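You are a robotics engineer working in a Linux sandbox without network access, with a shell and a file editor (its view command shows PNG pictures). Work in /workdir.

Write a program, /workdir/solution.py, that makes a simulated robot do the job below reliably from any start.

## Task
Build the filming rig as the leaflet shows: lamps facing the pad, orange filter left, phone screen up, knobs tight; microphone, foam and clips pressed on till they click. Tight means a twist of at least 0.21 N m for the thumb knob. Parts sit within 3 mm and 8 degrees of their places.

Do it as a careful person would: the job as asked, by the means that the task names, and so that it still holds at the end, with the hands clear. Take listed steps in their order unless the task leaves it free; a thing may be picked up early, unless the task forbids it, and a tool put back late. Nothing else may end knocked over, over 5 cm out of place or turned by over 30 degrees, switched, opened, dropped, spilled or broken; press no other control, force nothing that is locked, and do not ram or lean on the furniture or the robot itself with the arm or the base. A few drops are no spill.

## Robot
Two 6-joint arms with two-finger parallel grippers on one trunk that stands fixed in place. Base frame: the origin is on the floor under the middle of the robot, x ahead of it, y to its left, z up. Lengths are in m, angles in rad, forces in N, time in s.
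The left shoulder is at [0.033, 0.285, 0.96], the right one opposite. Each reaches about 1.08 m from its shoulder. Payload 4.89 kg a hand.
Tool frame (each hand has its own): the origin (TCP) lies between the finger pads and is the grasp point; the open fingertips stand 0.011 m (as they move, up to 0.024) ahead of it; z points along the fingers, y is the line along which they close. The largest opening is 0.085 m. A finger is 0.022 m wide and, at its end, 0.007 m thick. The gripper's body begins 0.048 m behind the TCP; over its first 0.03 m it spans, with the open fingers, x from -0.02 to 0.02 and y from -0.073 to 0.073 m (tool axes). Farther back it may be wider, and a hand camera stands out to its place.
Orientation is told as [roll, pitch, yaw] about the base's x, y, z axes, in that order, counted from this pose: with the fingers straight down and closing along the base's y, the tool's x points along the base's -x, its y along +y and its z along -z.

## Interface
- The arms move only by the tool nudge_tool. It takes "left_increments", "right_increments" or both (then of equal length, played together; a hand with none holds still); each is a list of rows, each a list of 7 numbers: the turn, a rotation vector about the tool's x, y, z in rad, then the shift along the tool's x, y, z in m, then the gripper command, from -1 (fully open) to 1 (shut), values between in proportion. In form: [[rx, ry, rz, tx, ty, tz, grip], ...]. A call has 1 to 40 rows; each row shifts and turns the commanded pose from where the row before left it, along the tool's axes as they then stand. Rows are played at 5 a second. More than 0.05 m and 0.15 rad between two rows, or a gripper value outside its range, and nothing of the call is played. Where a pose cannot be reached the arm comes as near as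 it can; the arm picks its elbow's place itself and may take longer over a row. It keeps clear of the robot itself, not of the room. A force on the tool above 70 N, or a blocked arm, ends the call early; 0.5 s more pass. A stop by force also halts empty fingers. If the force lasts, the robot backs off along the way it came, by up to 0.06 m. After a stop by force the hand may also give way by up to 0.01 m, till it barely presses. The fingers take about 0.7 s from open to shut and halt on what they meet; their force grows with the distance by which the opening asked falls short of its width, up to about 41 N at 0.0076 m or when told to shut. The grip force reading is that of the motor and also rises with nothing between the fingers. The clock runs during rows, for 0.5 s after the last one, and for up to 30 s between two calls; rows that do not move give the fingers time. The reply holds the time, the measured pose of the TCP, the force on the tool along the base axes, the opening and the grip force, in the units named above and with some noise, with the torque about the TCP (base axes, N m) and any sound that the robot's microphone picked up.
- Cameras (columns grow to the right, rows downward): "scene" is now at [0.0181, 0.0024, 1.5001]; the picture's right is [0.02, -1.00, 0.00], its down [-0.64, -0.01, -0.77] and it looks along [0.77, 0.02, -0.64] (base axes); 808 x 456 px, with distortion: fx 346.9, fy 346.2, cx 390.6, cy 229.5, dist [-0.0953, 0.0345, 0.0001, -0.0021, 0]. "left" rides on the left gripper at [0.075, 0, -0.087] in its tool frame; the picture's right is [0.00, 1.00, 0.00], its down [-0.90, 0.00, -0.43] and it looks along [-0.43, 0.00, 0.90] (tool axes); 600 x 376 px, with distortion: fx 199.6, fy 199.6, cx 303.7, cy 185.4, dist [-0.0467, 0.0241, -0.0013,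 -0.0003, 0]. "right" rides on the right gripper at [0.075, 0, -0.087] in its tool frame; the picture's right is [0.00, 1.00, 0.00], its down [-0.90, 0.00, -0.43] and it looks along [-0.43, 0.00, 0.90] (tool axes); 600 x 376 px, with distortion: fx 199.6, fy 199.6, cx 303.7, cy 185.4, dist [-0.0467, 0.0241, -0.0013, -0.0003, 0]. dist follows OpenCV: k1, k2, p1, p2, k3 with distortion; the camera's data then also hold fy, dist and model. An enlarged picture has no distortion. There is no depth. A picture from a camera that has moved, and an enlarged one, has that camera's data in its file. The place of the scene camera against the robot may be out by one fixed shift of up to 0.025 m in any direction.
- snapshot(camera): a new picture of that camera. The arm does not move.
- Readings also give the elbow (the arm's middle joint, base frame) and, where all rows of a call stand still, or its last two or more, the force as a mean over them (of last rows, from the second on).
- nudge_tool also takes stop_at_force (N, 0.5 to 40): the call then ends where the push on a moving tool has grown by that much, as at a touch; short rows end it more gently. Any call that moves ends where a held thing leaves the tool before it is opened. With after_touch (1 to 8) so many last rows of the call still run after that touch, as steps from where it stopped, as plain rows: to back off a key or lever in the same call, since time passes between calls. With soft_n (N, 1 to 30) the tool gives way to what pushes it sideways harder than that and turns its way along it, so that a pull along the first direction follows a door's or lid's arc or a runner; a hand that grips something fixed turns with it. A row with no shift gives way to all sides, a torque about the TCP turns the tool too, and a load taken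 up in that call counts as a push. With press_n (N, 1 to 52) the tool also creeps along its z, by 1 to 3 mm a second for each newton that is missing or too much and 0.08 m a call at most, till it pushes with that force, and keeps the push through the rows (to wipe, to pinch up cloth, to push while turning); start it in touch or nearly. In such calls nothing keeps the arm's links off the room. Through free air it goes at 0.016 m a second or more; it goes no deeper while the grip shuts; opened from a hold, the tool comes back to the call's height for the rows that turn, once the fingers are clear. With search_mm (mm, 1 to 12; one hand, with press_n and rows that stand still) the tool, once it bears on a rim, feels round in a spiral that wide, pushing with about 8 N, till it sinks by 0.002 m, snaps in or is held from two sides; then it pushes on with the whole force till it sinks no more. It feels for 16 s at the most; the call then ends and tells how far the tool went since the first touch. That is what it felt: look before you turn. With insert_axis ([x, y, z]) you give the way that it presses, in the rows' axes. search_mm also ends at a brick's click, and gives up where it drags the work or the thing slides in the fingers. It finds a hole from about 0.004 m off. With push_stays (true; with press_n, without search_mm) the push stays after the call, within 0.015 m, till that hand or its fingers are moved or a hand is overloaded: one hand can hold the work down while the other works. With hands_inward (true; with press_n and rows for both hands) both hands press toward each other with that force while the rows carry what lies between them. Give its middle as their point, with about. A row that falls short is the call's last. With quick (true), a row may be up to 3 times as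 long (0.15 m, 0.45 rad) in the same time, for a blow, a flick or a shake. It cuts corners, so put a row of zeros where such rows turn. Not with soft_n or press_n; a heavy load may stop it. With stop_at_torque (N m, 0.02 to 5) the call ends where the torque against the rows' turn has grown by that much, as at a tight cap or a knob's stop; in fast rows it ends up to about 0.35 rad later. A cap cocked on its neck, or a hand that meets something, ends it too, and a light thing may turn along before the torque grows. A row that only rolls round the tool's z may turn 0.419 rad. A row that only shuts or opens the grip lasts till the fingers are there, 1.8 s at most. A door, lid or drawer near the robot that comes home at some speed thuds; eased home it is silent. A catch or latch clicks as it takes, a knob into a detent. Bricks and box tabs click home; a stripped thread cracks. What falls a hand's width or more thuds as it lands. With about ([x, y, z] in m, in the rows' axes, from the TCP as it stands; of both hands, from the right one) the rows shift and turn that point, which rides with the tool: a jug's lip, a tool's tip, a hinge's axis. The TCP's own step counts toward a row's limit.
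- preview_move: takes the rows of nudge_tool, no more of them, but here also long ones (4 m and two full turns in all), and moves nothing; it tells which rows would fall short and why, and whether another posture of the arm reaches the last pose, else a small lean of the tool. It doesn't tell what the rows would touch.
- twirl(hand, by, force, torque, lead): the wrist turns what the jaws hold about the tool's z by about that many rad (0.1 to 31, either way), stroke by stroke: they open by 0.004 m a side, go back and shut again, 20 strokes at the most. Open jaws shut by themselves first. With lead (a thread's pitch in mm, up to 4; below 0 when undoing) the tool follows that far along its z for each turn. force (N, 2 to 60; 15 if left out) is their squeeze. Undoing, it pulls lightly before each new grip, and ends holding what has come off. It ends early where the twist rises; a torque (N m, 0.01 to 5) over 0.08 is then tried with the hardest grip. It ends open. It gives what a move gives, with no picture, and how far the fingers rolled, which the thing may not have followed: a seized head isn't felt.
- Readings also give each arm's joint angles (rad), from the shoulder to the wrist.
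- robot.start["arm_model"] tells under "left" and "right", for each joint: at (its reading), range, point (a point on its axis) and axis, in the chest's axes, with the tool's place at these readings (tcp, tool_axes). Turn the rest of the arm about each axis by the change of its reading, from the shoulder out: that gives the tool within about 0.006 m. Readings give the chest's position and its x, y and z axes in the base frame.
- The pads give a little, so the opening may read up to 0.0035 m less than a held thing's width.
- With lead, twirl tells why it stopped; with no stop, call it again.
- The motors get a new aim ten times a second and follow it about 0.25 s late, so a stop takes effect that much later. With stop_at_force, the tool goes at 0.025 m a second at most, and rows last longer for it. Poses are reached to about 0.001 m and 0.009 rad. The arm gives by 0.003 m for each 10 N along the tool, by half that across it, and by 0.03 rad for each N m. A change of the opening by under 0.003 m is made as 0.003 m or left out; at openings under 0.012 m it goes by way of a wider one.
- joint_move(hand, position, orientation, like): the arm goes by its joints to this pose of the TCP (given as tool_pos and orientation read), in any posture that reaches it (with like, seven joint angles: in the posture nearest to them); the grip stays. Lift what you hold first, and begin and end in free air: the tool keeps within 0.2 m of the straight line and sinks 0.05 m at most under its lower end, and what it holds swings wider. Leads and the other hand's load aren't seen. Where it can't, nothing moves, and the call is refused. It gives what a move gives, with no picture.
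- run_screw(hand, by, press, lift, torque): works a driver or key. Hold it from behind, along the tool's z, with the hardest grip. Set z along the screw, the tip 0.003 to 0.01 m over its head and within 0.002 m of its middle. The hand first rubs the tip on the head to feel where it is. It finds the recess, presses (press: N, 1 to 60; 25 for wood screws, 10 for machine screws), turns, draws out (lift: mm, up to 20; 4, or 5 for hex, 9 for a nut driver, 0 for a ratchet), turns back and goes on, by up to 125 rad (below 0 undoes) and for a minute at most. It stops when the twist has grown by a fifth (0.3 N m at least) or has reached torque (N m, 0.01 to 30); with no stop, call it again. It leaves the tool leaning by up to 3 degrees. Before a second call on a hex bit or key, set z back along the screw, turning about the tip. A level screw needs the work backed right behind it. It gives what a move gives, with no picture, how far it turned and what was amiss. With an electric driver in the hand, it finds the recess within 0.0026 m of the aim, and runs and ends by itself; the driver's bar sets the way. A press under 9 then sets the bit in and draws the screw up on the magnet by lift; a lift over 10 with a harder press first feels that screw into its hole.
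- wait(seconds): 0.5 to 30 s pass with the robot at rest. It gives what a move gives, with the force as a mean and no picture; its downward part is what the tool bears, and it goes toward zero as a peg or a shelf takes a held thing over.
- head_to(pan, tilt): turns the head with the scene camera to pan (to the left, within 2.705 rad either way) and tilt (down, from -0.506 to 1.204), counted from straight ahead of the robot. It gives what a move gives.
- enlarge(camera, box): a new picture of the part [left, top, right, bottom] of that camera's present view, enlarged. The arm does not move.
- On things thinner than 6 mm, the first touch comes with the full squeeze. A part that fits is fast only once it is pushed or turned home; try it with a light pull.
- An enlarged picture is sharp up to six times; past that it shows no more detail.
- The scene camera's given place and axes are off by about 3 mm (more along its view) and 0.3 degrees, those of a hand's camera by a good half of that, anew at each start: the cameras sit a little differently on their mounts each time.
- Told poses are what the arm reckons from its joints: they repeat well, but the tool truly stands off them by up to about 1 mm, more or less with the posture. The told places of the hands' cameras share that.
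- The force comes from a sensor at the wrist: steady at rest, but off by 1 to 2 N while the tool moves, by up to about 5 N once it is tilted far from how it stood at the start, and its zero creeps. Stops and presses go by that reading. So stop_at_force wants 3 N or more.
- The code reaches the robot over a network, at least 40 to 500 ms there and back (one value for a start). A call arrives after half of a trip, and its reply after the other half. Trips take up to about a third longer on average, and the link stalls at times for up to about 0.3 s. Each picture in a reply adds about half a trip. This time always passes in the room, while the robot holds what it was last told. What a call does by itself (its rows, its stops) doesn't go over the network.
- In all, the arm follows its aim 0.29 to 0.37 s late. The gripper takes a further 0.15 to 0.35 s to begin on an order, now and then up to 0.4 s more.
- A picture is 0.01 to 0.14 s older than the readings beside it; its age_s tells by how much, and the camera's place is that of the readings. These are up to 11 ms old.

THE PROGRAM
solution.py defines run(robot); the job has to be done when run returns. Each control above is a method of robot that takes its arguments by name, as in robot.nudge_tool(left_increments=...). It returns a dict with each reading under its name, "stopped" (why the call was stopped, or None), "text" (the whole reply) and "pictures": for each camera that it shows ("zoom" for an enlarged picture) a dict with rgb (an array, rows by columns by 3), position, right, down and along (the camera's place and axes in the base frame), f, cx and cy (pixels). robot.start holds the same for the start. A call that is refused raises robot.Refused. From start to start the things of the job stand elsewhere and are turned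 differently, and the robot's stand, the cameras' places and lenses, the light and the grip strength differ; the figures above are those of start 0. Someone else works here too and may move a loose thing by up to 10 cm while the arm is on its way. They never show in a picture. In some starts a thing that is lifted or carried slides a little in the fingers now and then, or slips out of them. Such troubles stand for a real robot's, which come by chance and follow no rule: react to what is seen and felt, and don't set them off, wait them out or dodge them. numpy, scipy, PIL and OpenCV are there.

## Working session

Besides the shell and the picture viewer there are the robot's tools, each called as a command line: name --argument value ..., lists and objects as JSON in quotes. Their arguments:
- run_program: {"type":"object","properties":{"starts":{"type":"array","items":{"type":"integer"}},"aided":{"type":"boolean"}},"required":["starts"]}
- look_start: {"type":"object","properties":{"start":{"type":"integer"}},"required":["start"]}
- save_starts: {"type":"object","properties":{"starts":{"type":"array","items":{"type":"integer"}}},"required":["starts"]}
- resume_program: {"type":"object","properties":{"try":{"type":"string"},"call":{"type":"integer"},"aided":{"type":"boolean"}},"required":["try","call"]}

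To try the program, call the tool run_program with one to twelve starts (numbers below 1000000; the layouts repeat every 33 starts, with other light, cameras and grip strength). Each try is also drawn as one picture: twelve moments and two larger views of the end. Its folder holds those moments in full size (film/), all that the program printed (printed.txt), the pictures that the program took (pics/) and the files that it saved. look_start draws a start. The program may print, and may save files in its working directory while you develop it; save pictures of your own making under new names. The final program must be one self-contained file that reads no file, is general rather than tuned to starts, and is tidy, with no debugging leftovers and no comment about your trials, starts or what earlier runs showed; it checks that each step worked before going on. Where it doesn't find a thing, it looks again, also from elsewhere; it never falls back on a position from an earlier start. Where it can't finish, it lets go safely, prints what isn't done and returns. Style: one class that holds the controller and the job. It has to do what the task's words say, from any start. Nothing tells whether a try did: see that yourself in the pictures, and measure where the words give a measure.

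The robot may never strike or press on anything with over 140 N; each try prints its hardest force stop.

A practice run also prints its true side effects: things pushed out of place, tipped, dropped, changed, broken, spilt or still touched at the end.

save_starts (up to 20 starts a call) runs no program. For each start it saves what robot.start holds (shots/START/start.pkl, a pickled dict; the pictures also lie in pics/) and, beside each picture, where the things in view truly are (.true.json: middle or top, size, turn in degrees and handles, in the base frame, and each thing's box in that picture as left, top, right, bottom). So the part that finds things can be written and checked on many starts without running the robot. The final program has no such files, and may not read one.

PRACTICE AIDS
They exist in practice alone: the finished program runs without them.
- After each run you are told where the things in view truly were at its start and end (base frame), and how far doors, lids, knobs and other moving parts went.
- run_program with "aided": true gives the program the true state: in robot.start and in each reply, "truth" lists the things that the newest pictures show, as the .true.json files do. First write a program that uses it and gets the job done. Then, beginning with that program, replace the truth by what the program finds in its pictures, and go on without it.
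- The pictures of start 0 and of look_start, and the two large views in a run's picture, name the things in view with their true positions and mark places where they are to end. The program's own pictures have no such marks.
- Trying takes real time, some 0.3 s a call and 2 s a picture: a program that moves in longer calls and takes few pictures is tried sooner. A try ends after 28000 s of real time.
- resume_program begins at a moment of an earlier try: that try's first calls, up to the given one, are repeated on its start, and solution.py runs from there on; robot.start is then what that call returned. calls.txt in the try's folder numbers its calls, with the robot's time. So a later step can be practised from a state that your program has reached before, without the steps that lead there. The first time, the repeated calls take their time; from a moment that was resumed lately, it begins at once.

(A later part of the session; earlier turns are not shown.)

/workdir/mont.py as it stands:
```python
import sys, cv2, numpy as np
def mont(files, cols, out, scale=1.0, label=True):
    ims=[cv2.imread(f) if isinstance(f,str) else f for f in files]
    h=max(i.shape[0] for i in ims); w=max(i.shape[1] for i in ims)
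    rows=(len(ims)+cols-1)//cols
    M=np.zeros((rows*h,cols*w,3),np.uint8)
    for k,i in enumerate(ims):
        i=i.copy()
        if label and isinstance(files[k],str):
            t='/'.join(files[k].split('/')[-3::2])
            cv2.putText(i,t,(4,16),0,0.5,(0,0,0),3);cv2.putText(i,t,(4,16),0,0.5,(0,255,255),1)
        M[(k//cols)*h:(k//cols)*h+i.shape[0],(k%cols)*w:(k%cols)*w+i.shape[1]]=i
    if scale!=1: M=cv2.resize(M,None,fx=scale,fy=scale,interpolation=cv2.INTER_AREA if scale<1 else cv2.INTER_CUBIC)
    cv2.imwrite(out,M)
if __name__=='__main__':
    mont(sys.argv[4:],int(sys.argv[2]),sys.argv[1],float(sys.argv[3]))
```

View /workdir/tmp/rooms.png

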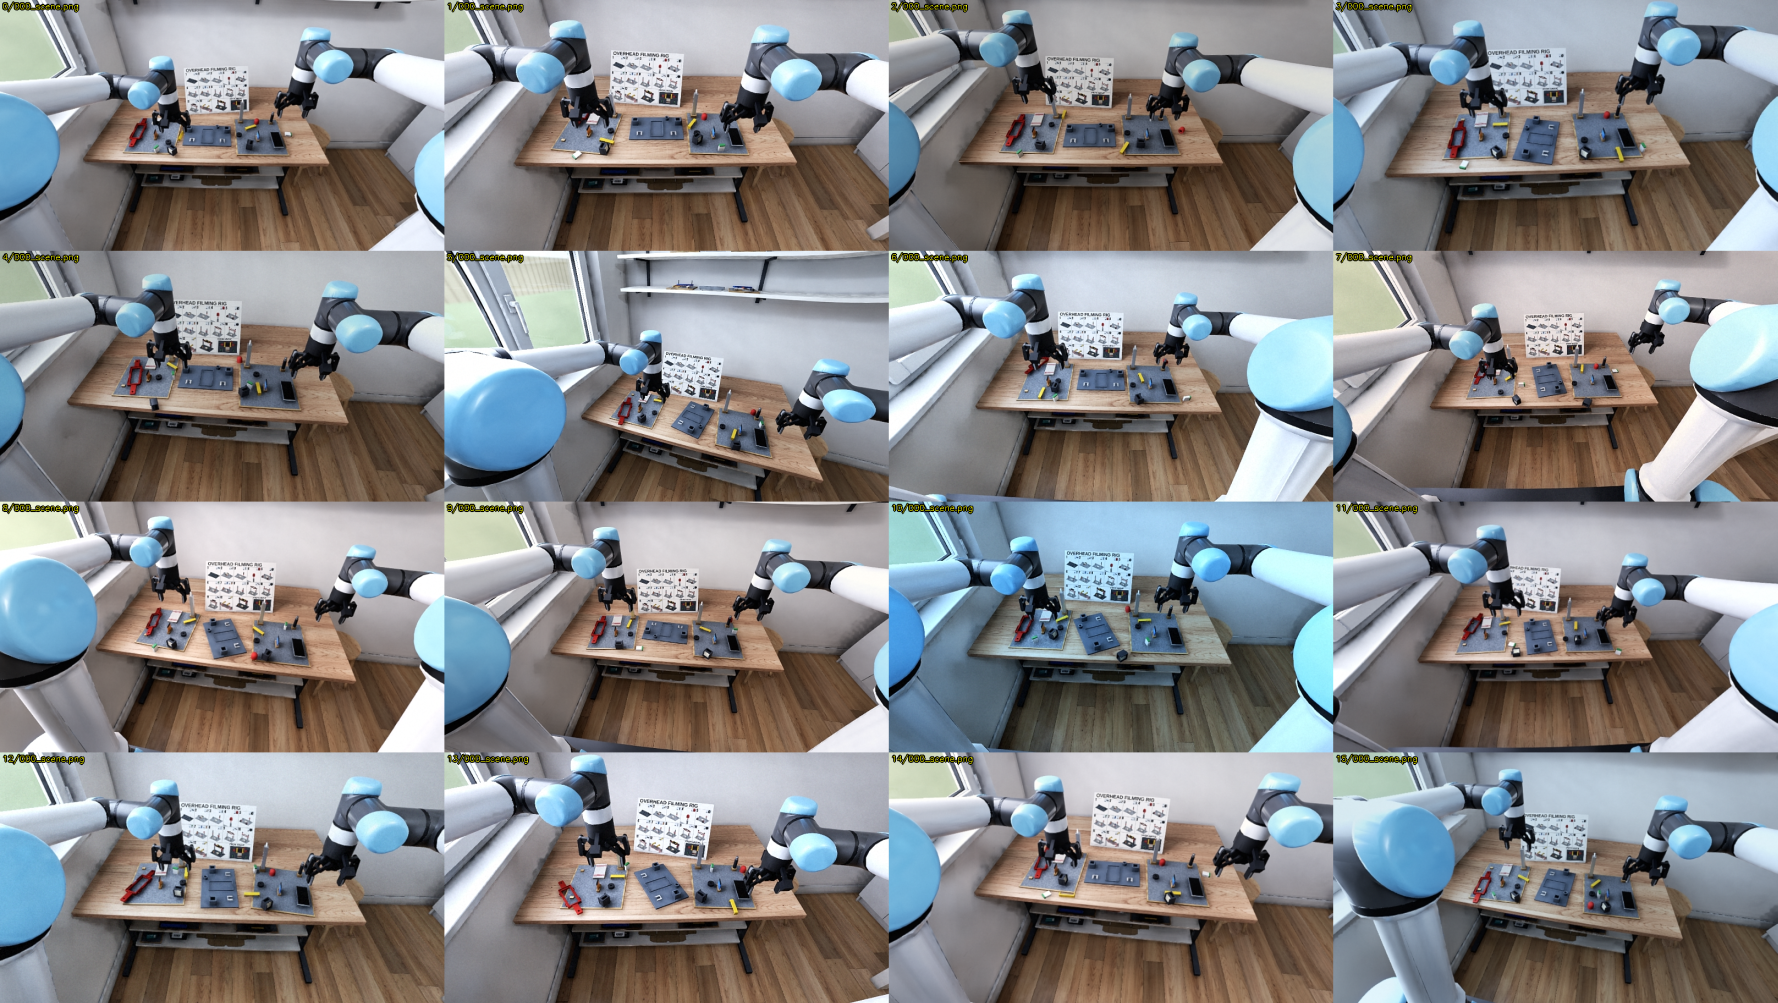

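View /workdir/tmp/rooms2.png

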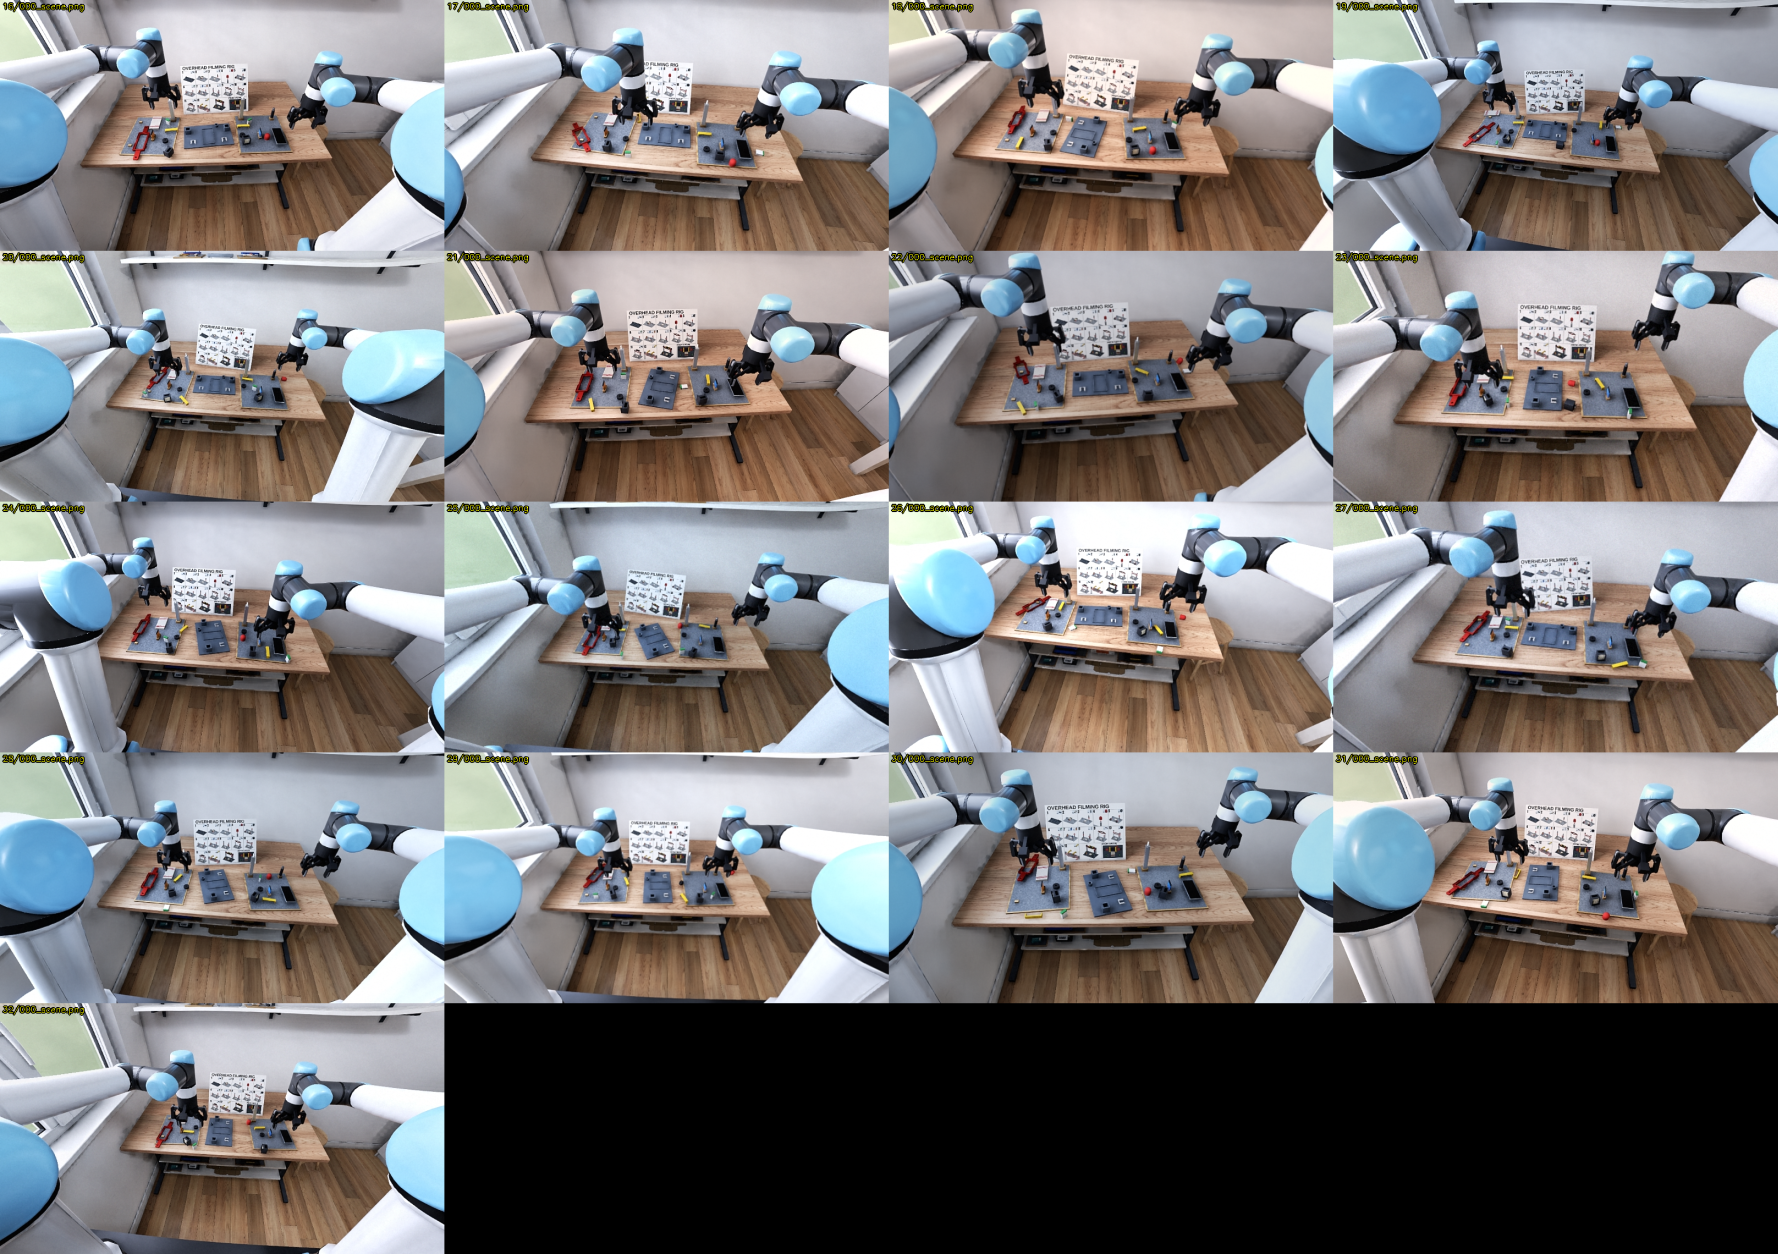

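```bash
cd /workdir; python3 - <<'EOF'
import glob,cv2
from mont import mont
fs=sorted(glob.glob('runs/005_start0/pics/*zoom.png'))
ims=[cv2.rotate(cv2.imread(f),cv2.ROTATE_180) for f in fs][::-1]
mont(ims,3,'tmp/leaf.png')
EOF
python3 - <<'EOF'
import json,glob,collections
by=collections.defaultdict(list)
for s in range(33):
    th={}
    for c in ['scene','left','right']:
        for t in json.load(open(f'/workdir/shots/{s}/pics/000_{c}.true.json'))['things']:
            th[(t['name'],tuple(t['centre']))]=t
    for k in sorted(th): by[k[0]].append((s,th[k]))
for n,l in by.items():
    print(n,len(l),l[0][1]['size'])
    xs=[t['centre'][0] for s,t in l]; ys=[t['centre'][1] for s,t in l]
    print('   x',min(xs),max(xs),'y',min(ys),max(ys))
    print('   ',' '.join(f"{s}:{t['tilt']}/{int(round(t['centre'][2]*1000))}" for s,t in l if t['tilt']>0))
    if n in('rig base','phone','linen stage pad','phone bridge'): print('   yaw',' '.join(f"{s}:{t['yaw']:.0f}" for s,t in l))
EOF
```

```text
blue lamp filter 33 [0.003, 0.035, 0.052]
   x 0.745 0.845 y -0.33 -0.13
    
foam windshield 33 [0.03, 0.03, 0.034]
   x 0.638 0.983 y -0.499 -0.055
    2:90/755 4:21/761 6:90/755 9:20/761 10:22/761 20:90/755 22:20/761 23:90/755 26:90/755 29:157/757 31:19/761
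lamp battery 65 [0.011, 0.027, 0.038]
   x 0.598 0.974 y -0.516 0.476
    0:90/745 1:99/750 3:90/745 6:90/753 7:90/753 7:90/745 9:90/745 11:90/745 14:90/745 14:90/745 17:90/745 18:90/753 19:90/745 21:90/745 22:90/745 26:90/745 26:90/745 28:90/745 30:90/745 31:90/745
linen stage pad 33 [0.058, 0.11, 0.013]
   x 0.862 0.968 y 0.244 0.565
    
   yaw 0:-3 1:-95 2:-89 3:-87 4:-86 5:-87 6:-86 7:-91 8:-92 9:-83 10:-88 11:-85 12:-86 13:-89 14:-89 15:-84 16:-91 17:-91 18:95 19:10 20:-92 21:84 22:-88 23:-88 24:-88 25:-89 26:-88 27:-88 28:-88 29:-84 30:-83 31:-83 32:-85
microphone 33 [0.018, 0.018, 0.088]
   x 0.884 0.99 y -0.435 -0.235
    
orange lamp filter 33 [0.003, 0.035, 0.052]
   x 0.74 0.845 y 0.248 0.461
    
phone 33 [0.125, 0.056, 0.009]
   x 0.724 0.83 y -0.435 -0.235
    
   yaw 0:0 1:-2 2:0 3:0 4:0 5:0 6:0 7:0 8:0 9:0 10:0 11:0 12:-9 13:-4 14:0 15:3 16:0 17:0 18:4 19:0 20:0 21:0 22:0 23:0 24:-3 25:-4 26:0 27:0 28:6 29:3 30:3 31:0 32:3
phone bridge 33 [0.249, 0.072, 0.013]
   x 0.705 0.98 y 0.361 0.578
    1:8/760 3:3/761 4:2/760 5:10/761 6:6/759 8:16/764 11:10/761 12:3/761 14:3/761 18:12/761 24:13/761 25:8/760 27:3/761 29:10/761 30:6/759 31:7/760
   yaw 0:-1 1:-4 2:-1 3:-174 4:-166 5:-166 6:-21 7:-4 8:8 9:5 10:0 11:-10 12:-21 13:36 14:4 15:-173 16:180 17:-141 18:-175 19:-24 20:-14 21:-2 22:-156 23:0 24:-3 25:-3 26:-34 27:163 28:0 29:-15 30:-7 31:-21 32:174
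phone clip 33 [0.016, 0.071, 0.018]
   x 0.616 0.951 y 0.174 0.489
    0:148/752 1:7/753 2:7/753 11:7/753 14:90/748 15:7/753 17:90/748 19:7/753 20:7/753 21:7/753 22:7/753 23:7/753 24:7/753 30:90/748 31:90/748
rig base 33 [0.27, 0.17, 0.04]
   x 0.752 0.911 y -0.044 0.186
    
   yaw 0:-90 1:-90 2:-89 3:-12 4:-89 5:165 6:-90 7:-169 8:23 9:86 10:24 11:9 12:3 13:-156 14:-89 15:175 16:-85 17:-90 18:171 19:-90 20:-90 21:-14 22:-90 23:-2 24:14 25:24 26:-86 27:-93 28:17 29:4 30:13 31:-175 32:-1
rig upright 66 [0.02, 0.02, 0.172]
   x 0.899 1.0 y -0.245 0.391
    
shoe lamp 66 [0.032, 0.04, 0.049]
   x 0.587 0.782 y -0.258 0.417
    4:90/760 7:90/756 7:90/760 10:90/760 11:90/756 16:3/773 19:90/760 23:90/760
thumb knob 34 [0.032, 0.032, 0.019]
   x 0.665 0.873 y -0.085 0.396
    
```

View /workdir/tmp/leaf.png

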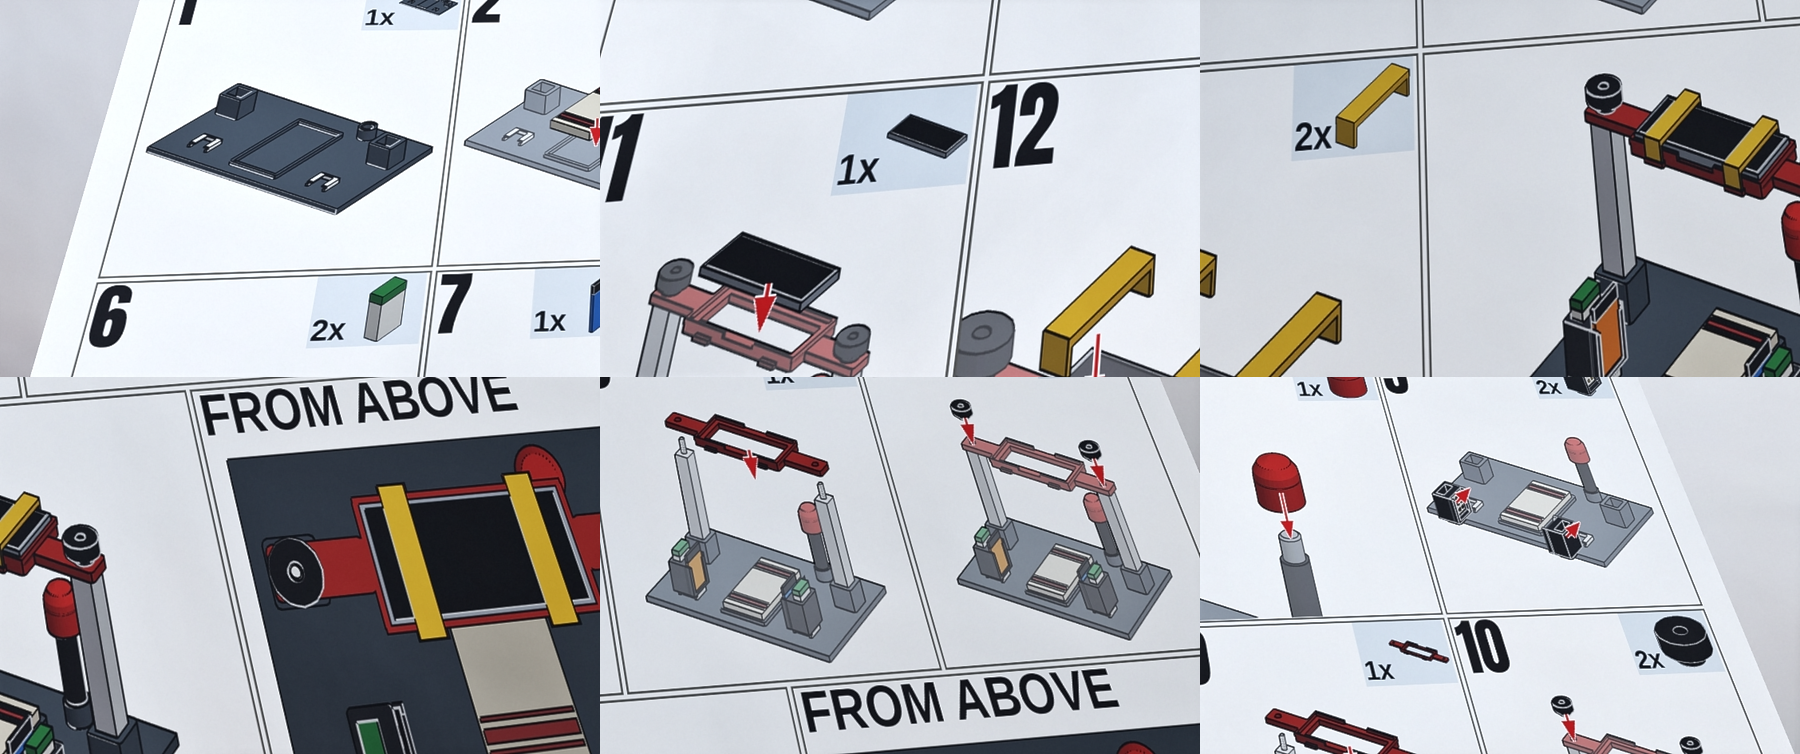

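```bash
cd /workdir
cat > solution.py <<'EOF'
import numpy as np, cv2, os, sys, time
def run(robot):
    print(os.getcwd(), os.getpid(), os.cpu_count(), sys.path, os.path.exists('/workdir/mont.py'), time.time(), os.uname())
    print([a for a in dir(robot) if not a.startswith('_')])
    def show(r,h='right'):
        print(round(time.time()%1000,1), r['time_s'], r[h+'_tool_pos'], r[h+'_orientation'], r[h+'_ft_force'], r[h+'_opening'], r['stopped'], list(r['pictures']))
    show(robot.start)
    for i in range(3):
        show(robot.nudge_tool(right_increments=[[0,0,0,0,0,0,-1]]))
    for i in range(4):
        show(robot.nudge_tool(right_increments=[[0,0,0,0.0003,0,0,-1]]))
    for i in range(4):
        show(robot.nudge_tool(right_increments=[[0,0,0,0.0,-0.0003,0,-1]]))
    for i in range(3):
        show(robot.nudge_tool(right_increments=[[0,0.002,0,0.0,0,0,-1]]))
    show(robot.nudge_tool(right_increments=[[0,0,0.1,0.0,-0.02,-0.01,-1]]*5))
    show(robot.wait(seconds=0.5))
    show(robot.wait(seconds=0.5))
    show(robot.nudge_tool(right_increments=[[0,0,0,0,0,0,-1]]*40))
    for g in [-0.5,0,0.3,0.5,0.7,0.8,0.9,1,0.8,0.5,0,-1]:
        print(g,end=' ')
        show(robot.nudge_tool(right_increments=[[0,0,0,0,0,0,g]]))
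    r=robot.snapshot(camera='right'); show(r); print(r['text'])
    r=robot.enlarge(camera='right',box=[250,150,350,213]); show(r); print(r['text'])
    r=robot.enlarge(camera='right',box=[250,150,350,250]); show(r); print(r['text'], {k:(v if k!='rgb' else v.shape) for k,v in r['pictures']['zoom'].items()})
    r=robot.enlarge(camera='right',box=[0,0,600,376]); show(r); print(r['text'], {k:(v if k!='rgb' else v.shape) for k,v in r['pictures']['zoom'].items()})
    r=robot.preview_move(right_increments=[[0,0,0,-0.6,0,0,-1]]); print(r)
EOF
```

```text
(no output)
```

run_program --starts '[1,2,3,4]'

```text
start 1: the program crashed; ended at 47 s after 31 calls; force stops 0; side effects: none; picture: runs/006_start1/film.png
truly, at the start (base frame, m): rig base middle [0.86, 0.01, 0.76], turned -90.0 degrees; linen stage pad middle [0.932, 0.346, 0.754], turned -95.0 degrees; shoe lamp middle [0.686, 0.244, 0.772], turned -103.0 degrees; lamp battery middle [0.67, 0.372, 0.75], turned 173.0 degrees; orange lamp filter middle [0.808, 0.344, 0.774], turned -97.0 degrees; rig upright middle [0.952, 0.241, 0.834], turned -97.0 degrees; shoe lamp middle [0.748, -0.184, 0.772], turned -137.0 degrees; lamp battery middle [0.7, -0.291, 0.767], turned 5.0 degrees; blue lamp filter middle [0.796, -0.271, 0.774], turned -92.0 degrees; rig upright middle [0.954, -0.192, 0.834], turned -92.0 degrees; phone bridge middle [0.98, 0.414, 0.76], turned -4.0 degrees; phone middle [0.777, -0.375, 0.76], turned -2.0 degrees; microphone middle [0.937, -0.381, 0.792], turned -92.0 degrees; foam windshield middle [0.933, -0.248, 0.765], turned -37.0 degrees; thumb knob middle [0.823, 0.239, 0.757], turned -88.0 degrees; phone clip middle [0.754, 0.248, 0.753], turned -14.0 degrees
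truly, at the end (base frame, m): rig base middle [0.86, 0.01, 0.76], turned -90.0 degrees; linen stage pad middle [0.932, 0.346, 0.754], turned -95.0 degrees; shoe lamp middle [0.686, 0.244, 0.772], turned -103.0 degrees; lamp battery middle [0.67, 0.372, 0.75], turned 173.0 degrees; orange lamp filter middle [0.808, 0.344, 0.774], turned -97.0 degrees; rig upright middle [0.952, 0.241, 0.834], turned -97.0 degrees; shoe lamp middle [0.748, -0.184, 0.772], turned -137.0 degrees; lamp battery middle [0.7, -0.291, 0.767], turned 5.0 degrees; blue lamp filter middle [0.796, -0.271, 0.774], turned -92.0 degrees; rig upright middle [0.954, -0.192, 0.834], turned -92.0 degrees; phone bridge middle [0.98, 0.414, 0.76], turned -4.0 degrees; phone middle [0.777, -0.375, 0.76], turned -2.0 degrees; microphone middle [0.937, -0.381, 0.792], turned -92.0 degrees; foam windshield middle [0.933, -0.248, 0.765], turned -37.0 degrees; thumb knob middle [0.823, 0.239, 0.757], turned -88.0 degrees; phone clip middle [0.754, 0.248, 0.753], turned -14.0 degrees
.0638] [0.0, 0.0, 0.0] [0.0, 0.2, -0.3] 0.0851 None []
256.2 13.0 [0.499, -0.2536, 1.0638] [0.0, 0.0, 0.0] [-0.1, 0.3, -0.3] 0.0851 None []
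256.5 14.0 [0.499, -0.2536, 1.0638] [0.0, 0.0, 0.0] [0.0, 0.4, -0.3] 0.0851 None []
256.8 15.0 [0.499, -0.2536, 1.0638] [0.0, 0.009, 0.0] [-0.1, 0.4, -0.5] 0.0851 None []
257.4 16.8 [0.4793, -0.3504, 1.1141] [-0.003, 0.007, -0.501] [-0.2, 0.2, -0.8] 0.0851 None []
258.1 18.0 [0.4795, -0.3503, 1.1141] [-0.002, 0.005, -0.501] [-0.3, 0.0, -0.4] 0.0851 None []
258.3 19.1 [0.4795, -0.3503, 1.1141] [-0.002, 0.005, -0.501] [-0.5, 0.2, -0.5] 0.0851 None []
260.2 27.9 [0.4795, -0.3503, 1.1141] [-0.002, 0.005, -0.501] [-0.4, 0.1, -0.6] 0.0851 None []
-0.5 260.9 29.4 [0.4798, -0.3502, 1.113] [-0.002, 0.005, -0.501] [-0.1, 0.2, 0.0] 0.0643 None []
0 261.3 30.8 [0.4798, -0.3502, 1.113] [-0.002, 0.005, -0.501] [0.1, -0.1, 0.0] 0.0419 None []
0.3 261.8 32.6 [0.4798, -0.3502, 1.1131] [-0.002, 0.005, -0.501] [-0.1, 0.0, 0.2] 0.0301 None []
0.5 262.2 34.0 [0.4798, -0.3502, 1.1131] [-0.002, 0.005, -0.501] [0.1, 0.0, 0.1] 0.0211 None []
0.7 262.9 35.5 [0.4798, -0.3502, 1.1131] [-0.002, 0.005, -0.501] [-0.2, 0.0, 0.1] 0.0131 None []
0.8 263.3 36.9 [0.4798, -0.3502, 1.1131] [-0.002, 0.005, -0.501] [0.0, 0.1, 0.1] 0.0083 None []
0.9 263.8 38.7 [0.4798, -0.3502, 1.1131] [-0.002, 0.005, -0.501] [-0.1, 0.1, 0.3] 0.0032 None []
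1 264.3 40.4 [0.4798, -0.3502, 1.1131] [-0.002, 0.005, -0.501] [-0.1, 0.1, 0.0] 0.0 None []
0.8 265.1 42.3 [0.4798, -0.3502, 1.1131] [-0.002, 0.005, -0.501] [-0.2, 0.1, 0.0] 0.008 None []
0.5 265.4 43.8 [0.4798, -0.3502, 1.1131] [-0.002, 0.005, -0.501] [0.0, 0.0, 0.1] 0.0208 None []
0 265.8 45.2 [0.4798, -0.3502, 1.1131] [-0.002, 0.005, -0.501] [0.1, 0.1, 0.1] 0.0429 None []
-1 266.2 46.8 [0.4798, -0.3502, 1.1131] [-0.002, 0.005, -0.501] [0.0, 0.1, -0.1] 0.0851 None []
Traceback (most recent call last):
  File "solution.py", line 23, in run
    r=robot.snapshot(camera='right'); show(r); print(r['text'])
                                      ~~~~^^^
  File "solution.py", line 6, in show
    print(round(time.time()%1000,1), r['time_s'], r[h+'_tool_pos'], r[h+'_orientation'], r[h+'_ft_force'], r[h+'_opening'], r['stopped'], list(r['pictures']))
                                     ~^^^^^^^^^^
KeyError: 'time_s'

start 2: the program crashed; ended at 45 s after 31 calls; force stops 0; side effects: none; picture: runs/006_start2/film.png
truly, at the start (base frame, m): rig base middle [0.763, 0.069, 0.76], turned -89.0 degrees; linen stage pad middle [0.877, 0.378, 0.754], turned -89.0 degrees; shoe lamp middle [0.663, 0.308, 0.772], turned -12.0 degrees; lamp battery middle [0.619, 0.402, 0.759], turned -123.0 degrees; orange lamp filter middle [0.753, 0.363, 0.774], turned -91.0 degrees; rig upright middle [0.907, 0.276, 0.834], turned -91.0 degrees; shoe lamp middle [0.679, -0.188, 0.772], turned -7.0 degrees; lamp battery middle [0.887, -0.278, 0.767], turned -111.0 degrees; blue lamp filter middle [0.745, -0.23, 0.774], turned -90.0 degrees; rig upright middle [0.9, -0.145, 0.834], turned -90.0 degrees; phone bridge middle [0.79, 0.477, 0.764], turned -1.0 degrees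; phone middle [0.73, -0.335, 0.76], turned 0.0 degrees; microphone middle [0.89, -0.335, 0.792], turned -90.0 degrees; foam windshield middle [0.797, -0.437, 0.755], turned -131.0 degrees; thumb knob middle [0.829, 0.287, 0.757], turned 62.0 degrees; phone clip middle [0.926, 0.232, 0.753], turned -90.0 degrees
truly, at the end (base frame, m): rig base middle [0.763, 0.069, 0.76], turned -89.0 degrees; linen stage pad middle [0.877, 0.378, 0.754], turned -89.0 degrees; shoe lamp middle [0.663, 0.308, 0.772], turned -12.0 degrees; lamp battery middle [0.619, 0.402, 0.759], turned -123.0 degrees; orange lamp filter middle [0.753, 0.363, 0.774], turned -91.0 degrees; rig upright middle [0.907, 0.276, 0.834], turned -91.0 degrees; shoe lamp middle [0.679, -0.188, 0.772], turned -7.0 degrees; lamp battery middle [0.887, -0.278, 0.767], turned -111.0 degrees; blue lamp filter middle [0.745, -0.23, 0.774], turned -90.0 degrees; rig upright middle [0.9, -0.145, 0.834], turned -90.0 degrees; phone bridge middle [0.79, 0.477, 0.764], turned -1.0 degrees; phone middle [0.73, -0.335, 0.76], turned 0.0 degrees; microphone middle [0.89, -0.335, 0.792], turned -90.0 degrees; foam windshield middle [0.797, -0.437, 0.755], turned -131.0 degrees; thumb knob middle [0.829, 0.287, 0.757], turned 62.0 degrees; phone clip middle [0.926, 0.232, 0.753], turned -90.0 degrees
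[0.5793, -0.2312, 1.0295] [0.0, 0.0, -0.002] [0.1, 0.0, -0.1] 0.0853 None []
257.8 12.3 [0.5793, -0.2312, 1.0296] [0.0, 0.0, -0.002] [0.1, 0.1, 0.0] 0.0853 None []
258.1 13.2 [0.5793, -0.2312, 1.0296] [0.0, 0.0, -0.002] [0.0, -0.3, -0.2] 0.0853 None []
258.4 14.2 [0.5795, -0.2311, 1.0297] [0.0, 0.009, -0.002] [0.2, 0.0, -0.2] 0.0853 None []
258.9 15.9 [0.5591, -0.3284, 1.0798] [0.002, 0.004, -0.503] [-0.2, 0.0, -0.3] 0.0853 None []
259.2 17.0 [0.5594, -0.3282, 1.0797] [0.0, 0.003, -0.501] [0.1, 0.0, -0.2] 0.0853 None []
259.8 18.1 [0.5594, -0.3282, 1.0797] [0.0, 0.003, -0.501] [-0.2, 0.1, -0.4] 0.0853 None []
262.0 26.8 [0.5594, -0.3282, 1.0797] [0.0, 0.003, -0.501] [0.1, -0.1, -0.4] 0.0853 None []
-0.5 262.7 28.2 [0.5594, -0.3282, 1.0797] [0.0, 0.003, -0.501] [-0.1, 0.0, -0.5] 0.0645 None []
0 263.1 29.9 [0.5594, -0.3282, 1.0797] [0.0, 0.003, -0.501] [0.2, -0.2, -0.3] 0.0425 None []
0.3 263.5 31.3 [0.5594, -0.3282, 1.0797] [0.0, 0.003, -0.501] [0.0, 0.2, -0.1] 0.0305 None []
0.5 263.9 32.6 [0.5594, -0.3282, 1.0797] [0.0, 0.003, -0.501] [0.0, -0.1, -0.3] 0.0213 None []
0.7 264.4 33.7 [0.5594, -0.3282, 1.0797] [0.0, 0.003, -0.501] [-0.2, 0.1, -0.3] 0.0125 None []
0.8 264.9 35.3 [0.5594, -0.3282, 1.0797] [0.0, 0.003, -0.501] [-0.1, 0.0, -0.2] 0.0088 None []
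0.9 265.3 37.0 [0.5594, -0.3282, 1.0797] [0.0, 0.003, -0.501] [0.0, 0.0, -0.1] 0.0035 None []
1 265.7 38.6 [0.5594, -0.3282, 1.0797] [0.0, 0.003, -0.501] [-0.1, -0.1, 0.0] 0.0 None []
0.8 266.4 39.9 [0.5594, -0.3282, 1.0797] [0.0, 0.003, -0.501] [-0.4, 0.0, -0.3] 0.008 None []
0.5 266.7 41.3 [0.5594, -0.3282, 1.0797] [0.0, 0.003, -0.501] [-0.1, 0.0, -0.4] 0.0208 None []
0 267.1 42.8 [0.5594, -0.3282, 1.0797] [0.0, 0.003, -0.501] [-0.1, 0.1, -0.2] 0.0428 None []
-1 267.5 44.4 [0.5594, -0.3282, 1.0797] [0.0, 0.003, -0.501] [0.0, 0.0, -0.4] 0.0853 None []
Traceback (most recent call last):
  File "solution.py", line 23, in run
    r=robot.snapshot(camera='right'); show(r); print(r['text'])
                                      ~~~~^^^
  File "solution.py", line 6, in show
    print(round(time.time()%1000,1), r['time_s'], r[h+'_tool_pos'], r[h+'_orientation'], r[h+'_ft_force'], r[h+'_opening'], r['stopped'], list(r['pictures']))
                                     ~^^^^^^^^^^
KeyError: 'time_s'

start 3: the program crashed; ended at 50 s after 31 calls; force stops 0; side effects: none; picture: runs/006_start3/film.png
truly, at the start (base frame, m): rig base middle [0.752, 0.018, 0.76], turned -12.0 degrees; linen stage pad middle [0.891, 0.298, 0.754], turned -87.0 degrees; shoe lamp middle [0.652, 0.191, 0.772], turned 136.0 degrees; lamp battery middle [0.614, 0.328, 0.745], turned -132.0 degrees; orange lamp filter middle [0.769, 0.279, 0.774], turned -89.0 degrees; rig upright middle [0.925, 0.197, 0.834], turned -89.0 degrees; shoe lamp middle [0.636, -0.18, 0.772], turned 136.0 degrees; lamp battery middle [0.668, -0.445, 0.759], turned 99.0 degrees; blue lamp filter middle [0.745, -0.28, 0.774], turned -90.0 degrees; rig upright middle [0.9, -0.195, 0.834],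 turned -90.0 degrees; phone bridge middle [0.764, 0.389, 0.761], turned -174.0 degrees; phone middle [0.73, -0.385, 0.76], turned 0.0 degrees; microphone middle [0.89, -0.385, 0.792], turned -90.0 degrees; foam windshield middle [0.895, -0.334, 0.765], turned 180.0 degrees; thumb knob middle [0.768, 0.165, 0.757], turned -10.0 degrees; phone clip middle [0.845, 0.2, 0.757], turned 1.0 degrees
truly, at the end (base frame, m): rig base middle [0.752, 0.018, 0.76], turned -12.0 degrees; linen stage pad middle [0.891, 0.298, 0.754], turned -87.0 degrees; shoe lamp middle [0.652, 0.191, 0.772], turned 136.0 degrees; lamp battery middle [0.614, 0.328, 0.745], turned -132.0 degrees; orange lamp filter middle [0.769, 0.279, 0.774], turned -89.0 degrees; rig upright middle [0.925, 0.197, 0.834], turned -89.0 degrees; shoe lamp middle [0.636, -0.18, 0.772], turned 136.0 degrees; lamp battery middle [0.668, -0.445, 0.759], turned 99.0 degrees; blue lamp filter middle [0.745, -0.28, 0.774], turned -90.0 degrees; rig upright middle [0.9, -0.195, 0.834], turned -90.0 degrees; phone bridge middle [0.764, 0.389, 0.761], turned -174.0 degrees; phone middle [0.73, -0.385, 0.76], turned 0.0 degrees; microphone middle [0.89, -0.385, 0.792], turned -90.0 degrees; foam windshield middle [0.895, -0.334, 0.765], turned 180.0 degrees; thumb knob middle [0.768, 0.165, 0.757], turned -10.0 degrees; phone clip middle [0.845, 0.2, 0.757], turned 1.0 degrees
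.1, 0.1] 0.0851 None []
258.1 13.1 [0.5991, -0.3083, 1.0663] [0.0, 0.0, 0.002] [0.0, 0.0, -0.1] 0.0851 None []
258.4 14.2 [0.5991, -0.3083, 1.0664] [0.0, 0.0, 0.002] [-0.2, 0.2, 0.0] 0.0851 None []
258.8 15.3 [0.5991, -0.3083, 1.0663] [0.0, 0.0, 0.002] [-0.2, 0.0, 0.1] 0.0851 None []
259.1 16.6 [0.5991, -0.3083, 1.0663] [0.0, 0.009, 0.002] [-0.1, 0.3, -0.2] 0.0851 None []
259.9 18.6 [0.5792, -0.4052, 1.1163] [0.002, 0.005, -0.496] [0.2, 0.2, 0.0] 0.0851 None []
260.2 19.8 [0.5793, -0.405, 1.1162] [-0.002, 0.005, -0.496] [0.0, 0.3, 0.1] 0.0851 None []
260.5 21.1 [0.5793, -0.405, 1.1162] [0.0, 0.005, -0.496] [0.3, 0.6, 0.0] 0.0851 None []
262.4 30.0 [0.5793, -0.405, 1.1162] [0.0, 0.005, -0.496] [0.1, 0.4, 0.1] 0.0851 None []
-0.5 263.1 31.5 [0.5793, -0.405, 1.1162] [0.0, 0.005, -0.496] [0.2, 0.0, -0.2] 0.0644 None []
0 263.6 33.3 [0.5793, -0.405, 1.1162] [0.0, 0.005, -0.496] [0.3, 0.1, 0.0] 0.0425 None []
0.3 264.0 34.8 [0.5793, -0.405, 1.1162] [0.0, 0.005, -0.496] [0.1, 0.2, -0.1] 0.0303 None []
0.5 264.4 36.4 [0.5793, -0.405, 1.1162] [0.0, 0.005, -0.496] [0.0, 0.2, -0.1] 0.0211 None []
0.7 265.1 37.9 [0.5793, -0.405, 1.1162] [0.0, 0.005, -0.496] [0.3, 0.1, 0.0] 0.0126 None []
0.8 265.5 39.7 [0.5793, -0.405, 1.1162] [0.0, 0.005, -0.496] [0.4, 0.4, 0.0] 0.0089 None []
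0.9 265.9 41.2 [0.5793, -0.405, 1.1162] [0.0, 0.005, -0.496] [0.4, 0.3, 0.1] 0.0044 None []
1 266.4 42.9 [0.5793, -0.405, 1.1162] [0.0, 0.005, -0.496] [0.2, 0.4, -0.3] 0.0 None []
0.8 267.2 45.0 [0.5793, -0.405, 1.1162] [0.0, 0.005, -0.496] [0.4, 0.1, -0.1] 0.0081 None []
0.5 267.6 46.5 [0.5793, -0.405, 1.1162] [0.0, 0.005, -0.496] [0.3, 0.4, 0.2] 0.0207 None []
0 268.0 48.1 [0.5793, -0.405, 1.1162] [0.0, 0.005, -0.496] [0.2, 0.2, -0.2] 0.0429 None []
-1 268.7 49.8 [0.5793, -0.405, 1.1162] [0.0, 0.005, -0.496] [0.4, 0.3, -0.1] 0.0851 None []
Traceback (most recent call last):
  File "solution.py", line 23, in run
    r=robot.snapshot(camera='right'); show(r); print(r['text'])
                                      ~~~~^^^
  File "solution.py", line 6, in show
    print(round(time.time()%1000,1), r['time_s'], r[h+'_tool_pos'], r[h+'_orientation'], r[h+'_ft_force'], r[h+'_opening'], r['stopped'], list(r['pictures']))
                                     ~^^^^^^^^^^
KeyError: 'time_s'

start 4: the program crashed; ended at 48 s after 31 calls; force stops 0; side effects: none; picture: runs/006_start4/film.png
truly, at the start (base frame, m): rig base middle [0.805, 0.112, 0.76], turned -89.0 degrees; linen stage pad middle [0.882, 0.421, 0.754], turned -86.0 degrees; shoe lamp middle [0.597, 0.323, 0.76], turned 113.0 degrees; lamp battery middle [0.78, 0.277, 0.767], turned -74.0 degrees; orange lamp filter middle [0.76, 0.4, 0.774], turned -88.0 degrees; rig upright middle [0.917, 0.32, 0.834], turned -88.0 degrees; shoe lamp middle [0.694, -0.075, 0.772], turned 31.0 degrees; lamp battery middle [0.745, -0.104, 0.767], turned -33.0 degrees; blue lamp filter middle [0.745, -0.18, 0.774], turned -90.0 degrees; rig upright middle [0.9, -0.095, 0.834], turned -90.0 degrees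; phone bridge middle [0.768, 0.476, 0.76], turned -166.0 degrees; phone middle [0.73, -0.285, 0.76], turned 0.0 degrees; microphone middle [0.89, -0.285, 0.792], turned -90.0 degrees; foam windshield middle [0.947, -0.055, 0.761], turned 155.0 degrees; thumb knob middle [0.766, 0.35, 0.757], turned 152.0 degrees; phone clip middle [0.858, 0.303, 0.757], turned 147.0 degrees
truly, at the end (base frame, m): rig base middle [0.805, 0.112, 0.76], turned -89.0 degrees; linen stage pad middle [0.882, 0.421, 0.754], turned -86.0 degrees; shoe lamp middle [0.597, 0.323, 0.76], turned 113.0 degrees; lamp battery middle [0.78, 0.277, 0.767], turned -74.0 degrees; orange lamp filter middle [0.76, 0.4, 0.774], turned -88.0 degrees; rig upright middle [0.917, 0.32, 0.834], turned -88.0 degrees; shoe lamp middle [0.694, -0.075, 0.772], turned 31.0 degrees; lamp battery middle [0.745, -0.104, 0.767], turned -33.0 degrees; blue lamp filter middle [0.745, -0.18, 0.774], turned -90.0 degrees; rig upright middle [0.9, -0.095, 0.834], turned -90.0 degrees; phone bridge middle [0.768, 0.476, 0.76], turned -166.0 degrees; phone middle [0.73, -0.285, 0.76], turned 0.0 degrees; microphone middle [0.89, -0.285, 0.792], turned -90.0 degrees; foam windshield middle [0.947, -0.055, 0.761], turned 155.0 degrees; thumb knob middle [0.766, 0.35, 0.757], turned 152.0 degrees; phone clip middle [0.858, 0.303, 0.757], turned 147.0 degrees
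-0.2628, 1.0297] [0.0, 0.0, 0.0] [0.6, -0.1, 0.3] 0.085 None []
258.2 12.6 [0.5439, -0.2628, 1.0297] [0.0, 0.0, 0.0] [0.5, -0.3, 0.3] 0.085 None []
258.5 13.7 [0.5439, -0.2628, 1.0297] [0.0, 0.0, 0.0] [0.7, -0.6, 0.3] 0.085 None []
258.8 14.8 [0.5438, -0.2628, 1.0297] [0.0, 0.009, 0.0] [1.2, -0.2, 0.6] 0.085 None []
259.4 16.6 [0.5238, -0.3598, 1.0799] [0.0, 0.008, -0.502] [0.2, -0.4, 0.3] 0.085 None []
259.9 17.8 [0.5238, -0.3595, 1.0798] [-0.002, 0.009, -0.501] [0.4, 0.1, 0.4] 0.085 None []
260.2 19.1 [0.5238, -0.3595, 1.0798] [-0.002, 0.009, -0.501] [0.4, -0.1, 0.3] 0.085 None []
262.1 27.9 [0.5238, -0.3595, 1.0798] [-0.002, 0.009, -0.501] [0.2, -0.1, 0.4] 0.085 None []
-0.5 262.9 29.6 [0.5238, -0.3595, 1.0798] [-0.002, 0.009, -0.501] [0.3, 0.0, 0.4] 0.0644 None []
0 263.3 31.1 [0.5238, -0.3595, 1.0798] [-0.002, 0.009, -0.501] [0.2, 0.2, 0.4] 0.0425 None []
0.3 263.7 32.5 [0.5238, -0.3595, 1.0798] [-0.002, 0.009, -0.501] [-0.2, -0.5, -0.2] 0.0304 None []
0.5 264.1 33.8 [0.5238, -0.3595, 1.0798] [-0.002, 0.009, -0.501] [0.2, -0.3, 0.4] 0.0211 None []
0.7 264.7 35.3 [0.5238, -0.3595, 1.0798] [-0.002, 0.009, -0.501] [0.2, -0.1, 0.4] 0.0125 None []
0.8 265.1 37.0 [0.5238, -0.3595, 1.0798] [-0.002, 0.009, -0.501] [0.0, -0.3, 0.2] 0.009 None []
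0.9 265.6 39.0 [0.5238, -0.3595, 1.0798] [-0.002, 0.009, -0.501] [0.3, -0.2, 0.2] 0.0031 None []
1 266.4 40.7 [0.5238, -0.3595, 1.0798] [-0.002, 0.009, -0.501] [0.1, -0.1, 0.6] 0.0 None []
0.8 266.8 42.2 [0.5238, -0.3595, 1.0798] [-0.002, 0.009, -0.501] [0.3, -0.1, 0.3] 0.0082 None []
0.5 267.2 43.6 [0.5238, -0.3595, 1.0798] [-0.002, 0.009, -0.501] [-0.1, -0.2, 0.4] 0.0207 None []
0 267.7 45.3 [0.5238, -0.3595, 1.0798] [-0.002, 0.009, -0.501] [0.2, 0.0, 0.2] 0.0429 None []
-1 268.6 47.1 [0.5238, -0.3595, 1.0798] [-0.002, 0.009, -0.501] [0.4, -0.2, 0.1] 0.085 None []
Traceback (most recent call last):
  File "solution.py", line 23, in run
    r=robot.snapshot(camera='right'); show(r); print(r['text'])
                                      ~~~~^^^
  File "solution.py", line 6, in show
    print(round(time.time()%1000,1), r['time_s'], r[h+'_tool_pos'], r[h+'_orientation'], r[h+'_ft_force'], r[h+'_opening'], r['stopped'], list(r['pictures']))
                                     ~^^^^^^^^^^
KeyError: 'time_s'
```

```bash
cd /workdir; ls runs; for d in runs/*start[1-4]; do head -1 $d/printed.txt; done; cut -c1-900 runs/*_start1/printed.txt
```

```text
003_start0
004_start0
005_start0
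006_start1
006_start2
006_start3
006_start4
['Refused', 'start']
251.7 0.0 [0.5001, -0.2528, 1.0636] [0.0, 0.0, 0.0] [0.0, 0.0, 0.0] 0.0851 None ['scene', 'right', 'left']
252.3 1.7 [0.5002, -0.2526, 1.0637] [0.0, 0.0, 0.0] [0.2, 0.0, 0.1] 0.0851 None []
252.6 2.7 [0.5002, -0.2525, 1.0637] [0.0, 0.0, 0.0] [0.0, 0.1, -0.1] 0.0851 None []
252.9 3.7 [0.5002, -0.2525, 1.0637] [0.0, 0.0, 0.0] [0.2, 0.1, -0.2] 0.0851 None []
253.1 4.8 [0.5002, -0.2525, 1.0636] [0.0, 0.0, 0.0] [0.2, 0.2, 0.0] 0.0851 None []
253.4 5.8 [0.4994, -0.2526, 1.0637] [0.0, 0.0, 0.0] [-0.1, -0.1, -0.2] 0.0851 None []
254.1 6.8 [0.4997, -0.2526, 1.0636] [0.0, 0.0, 0.0] [-0.1, 0.0, -0.1] 0.0851 None []
254.3 7.8 [0.4989, -0.2526, 1.0637] [0.0, 0.0, 0.0] [0.2, -0.2, -0.6] 0.0851 None []
254.6 8.9 [0.4991, -0.2526, 1.0637] [0.0, 0.0, 0.0] [0.3, 0.0, -0.5] 0.0851 None []
254.9 9.9 [0.4991, -0.2526, 1.0637] [0.0, 0.0, 0.0] [0.1, 0.0, -0.6] 0.0851 None []
255.2 10.9 [0.499, -0.2536, 1.0638] [0.0, 0.0, 0.0] [-0.1, 0.2, -0.5] 0.0851 None []
255.9 11.9 [0.499, -0.2536, 1.0638] [0.0, 0.0, 0.0] [0.0, 0.2, -0.3] 0.0851 None []
256.2 13.0 [0.499, -0.2536, 1.0638] [0.0, 0.0, 0.0] [-0.1, 0.3, -0.3] 0.0851 None []
256.5 14.0 [0.499, -0.2536, 1.0638] [0.0, 0.0, 0.0] [0.0, 0.4, -0.3] 0.0851 None []
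256.8 15.0 [0.499, -0.2536, 1.0638] [0.0, 0.009, 0.0] [-0.1, 0.4, -0.5] 0.0851 None []
257.4 16.8 [0.4793, -0.3504, 1.1141] [-0.003, 0.007, -0.501] [-0.2, 0.2, -0.8] 0.0851 None []
258.1 18.0 [0.4795, -0.3503, 1.1141] [-0.002, 0.005, -0.501] [-0.3, 0.0, -0.4] 0.0851 None []
258.3 19.1 [0.4795, -0.3503, 1.1141] [-0.002, 0.005, -0.501] [-0.5, 0.2, -0.5] 0.0851 None []
260.2 27.9 [0.4795, -0.3503, 1.1141] [-0.002, 0.005, -0.501] [-0.4, 0.1, -0.6] 0.0851 None []
-0.5 260.9 29.4 [0.4798, -0.3502, 1.113] [-0.002, 0.005, -0.501] [-0.1, 0.2, 0.0] 0.0643 None []
0 261.3 30.8 [0.4798, -0.3502, 1.113] [-0.002, 0.005, -0.501] [0.1, -0.1, 0.0] 0.0419 None []
0.3 261.8 32.6 [0.4798, -0.3502, 1.1131] [-0.002, 0.005, -0.501] [-0.1, 0.0, 0.2] 0.0301 None []
0.5 262.2 34.0 [0.4798, -0.3502, 1.1131] [-0.002, 0.005, -0.501] [0.1, 0.0, 0.1] 0.0211 None []
0.7 262.9 35.5 [0.4798, -0.3502, 1.1131] [-0.002, 0.005, -0.501] [-0.2, 0.0, 0.1] 0.0131 None []
0.8 263.3 36.9 [0.4798, -0.3502, 1.1131] [-0.002, 0.005, -0.501] [0.0, 0.1, 0.1] 0.0083 None []
0.9 263.8 38.7 [0.4798, -0.3502, 1.1131] [-0.002, 0.005, -0.501] [-0.1, 0.1, 0.3] 0.0032 None []
1 264.3 40.4 [0.4798, -0.3502, 1.1131] [-0.002, 0.005, -0.501] [-0.1, 0.1, 0.0] 0.0 None []
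0.8 265.1 42.3 [0.4798, -0.3502, 1.1131] [-0.002, 0.005, -0.501] [-0.2, 0.1, 0.0] 0.008 None []
0.5 265.4 43.8 [0.4798, -0.3502, 1.1131] [-0.002, 0.005, -0.501] [0.0, 0.0, 0.1] 0.0208 None []
0 265.8 45.2 [0.4798, -0.3502, 1.1131] [-0.002, 0.005, -0.501] [0.1, 0.1, 0.1] 0.0429 None []
-1 266.2 46.8 [0.4798, -0.3502, 1.1131] [-0.002, 0.005, -0.501] [0.0, 0.1, -0.1] 0.0851 None []
Traceback (most recent call last):
  File "solution.py", line 23, in run
    r=robot.snapshot(camera='right'); show(r); print(r['text'])
                                      ~~~~^^^
  File "solution.py", line 6, in show
    print(round(time.time()%1000,1), r['time_s'], r[h+'_tool_pos'], r[h+'_orientation'], r[h+'_ft_force'], r[h+'_opening'], r['stopped'], list(r['pictures']))
                                     ~^^^^^^^^^^
KeyError: 'time_s'
```

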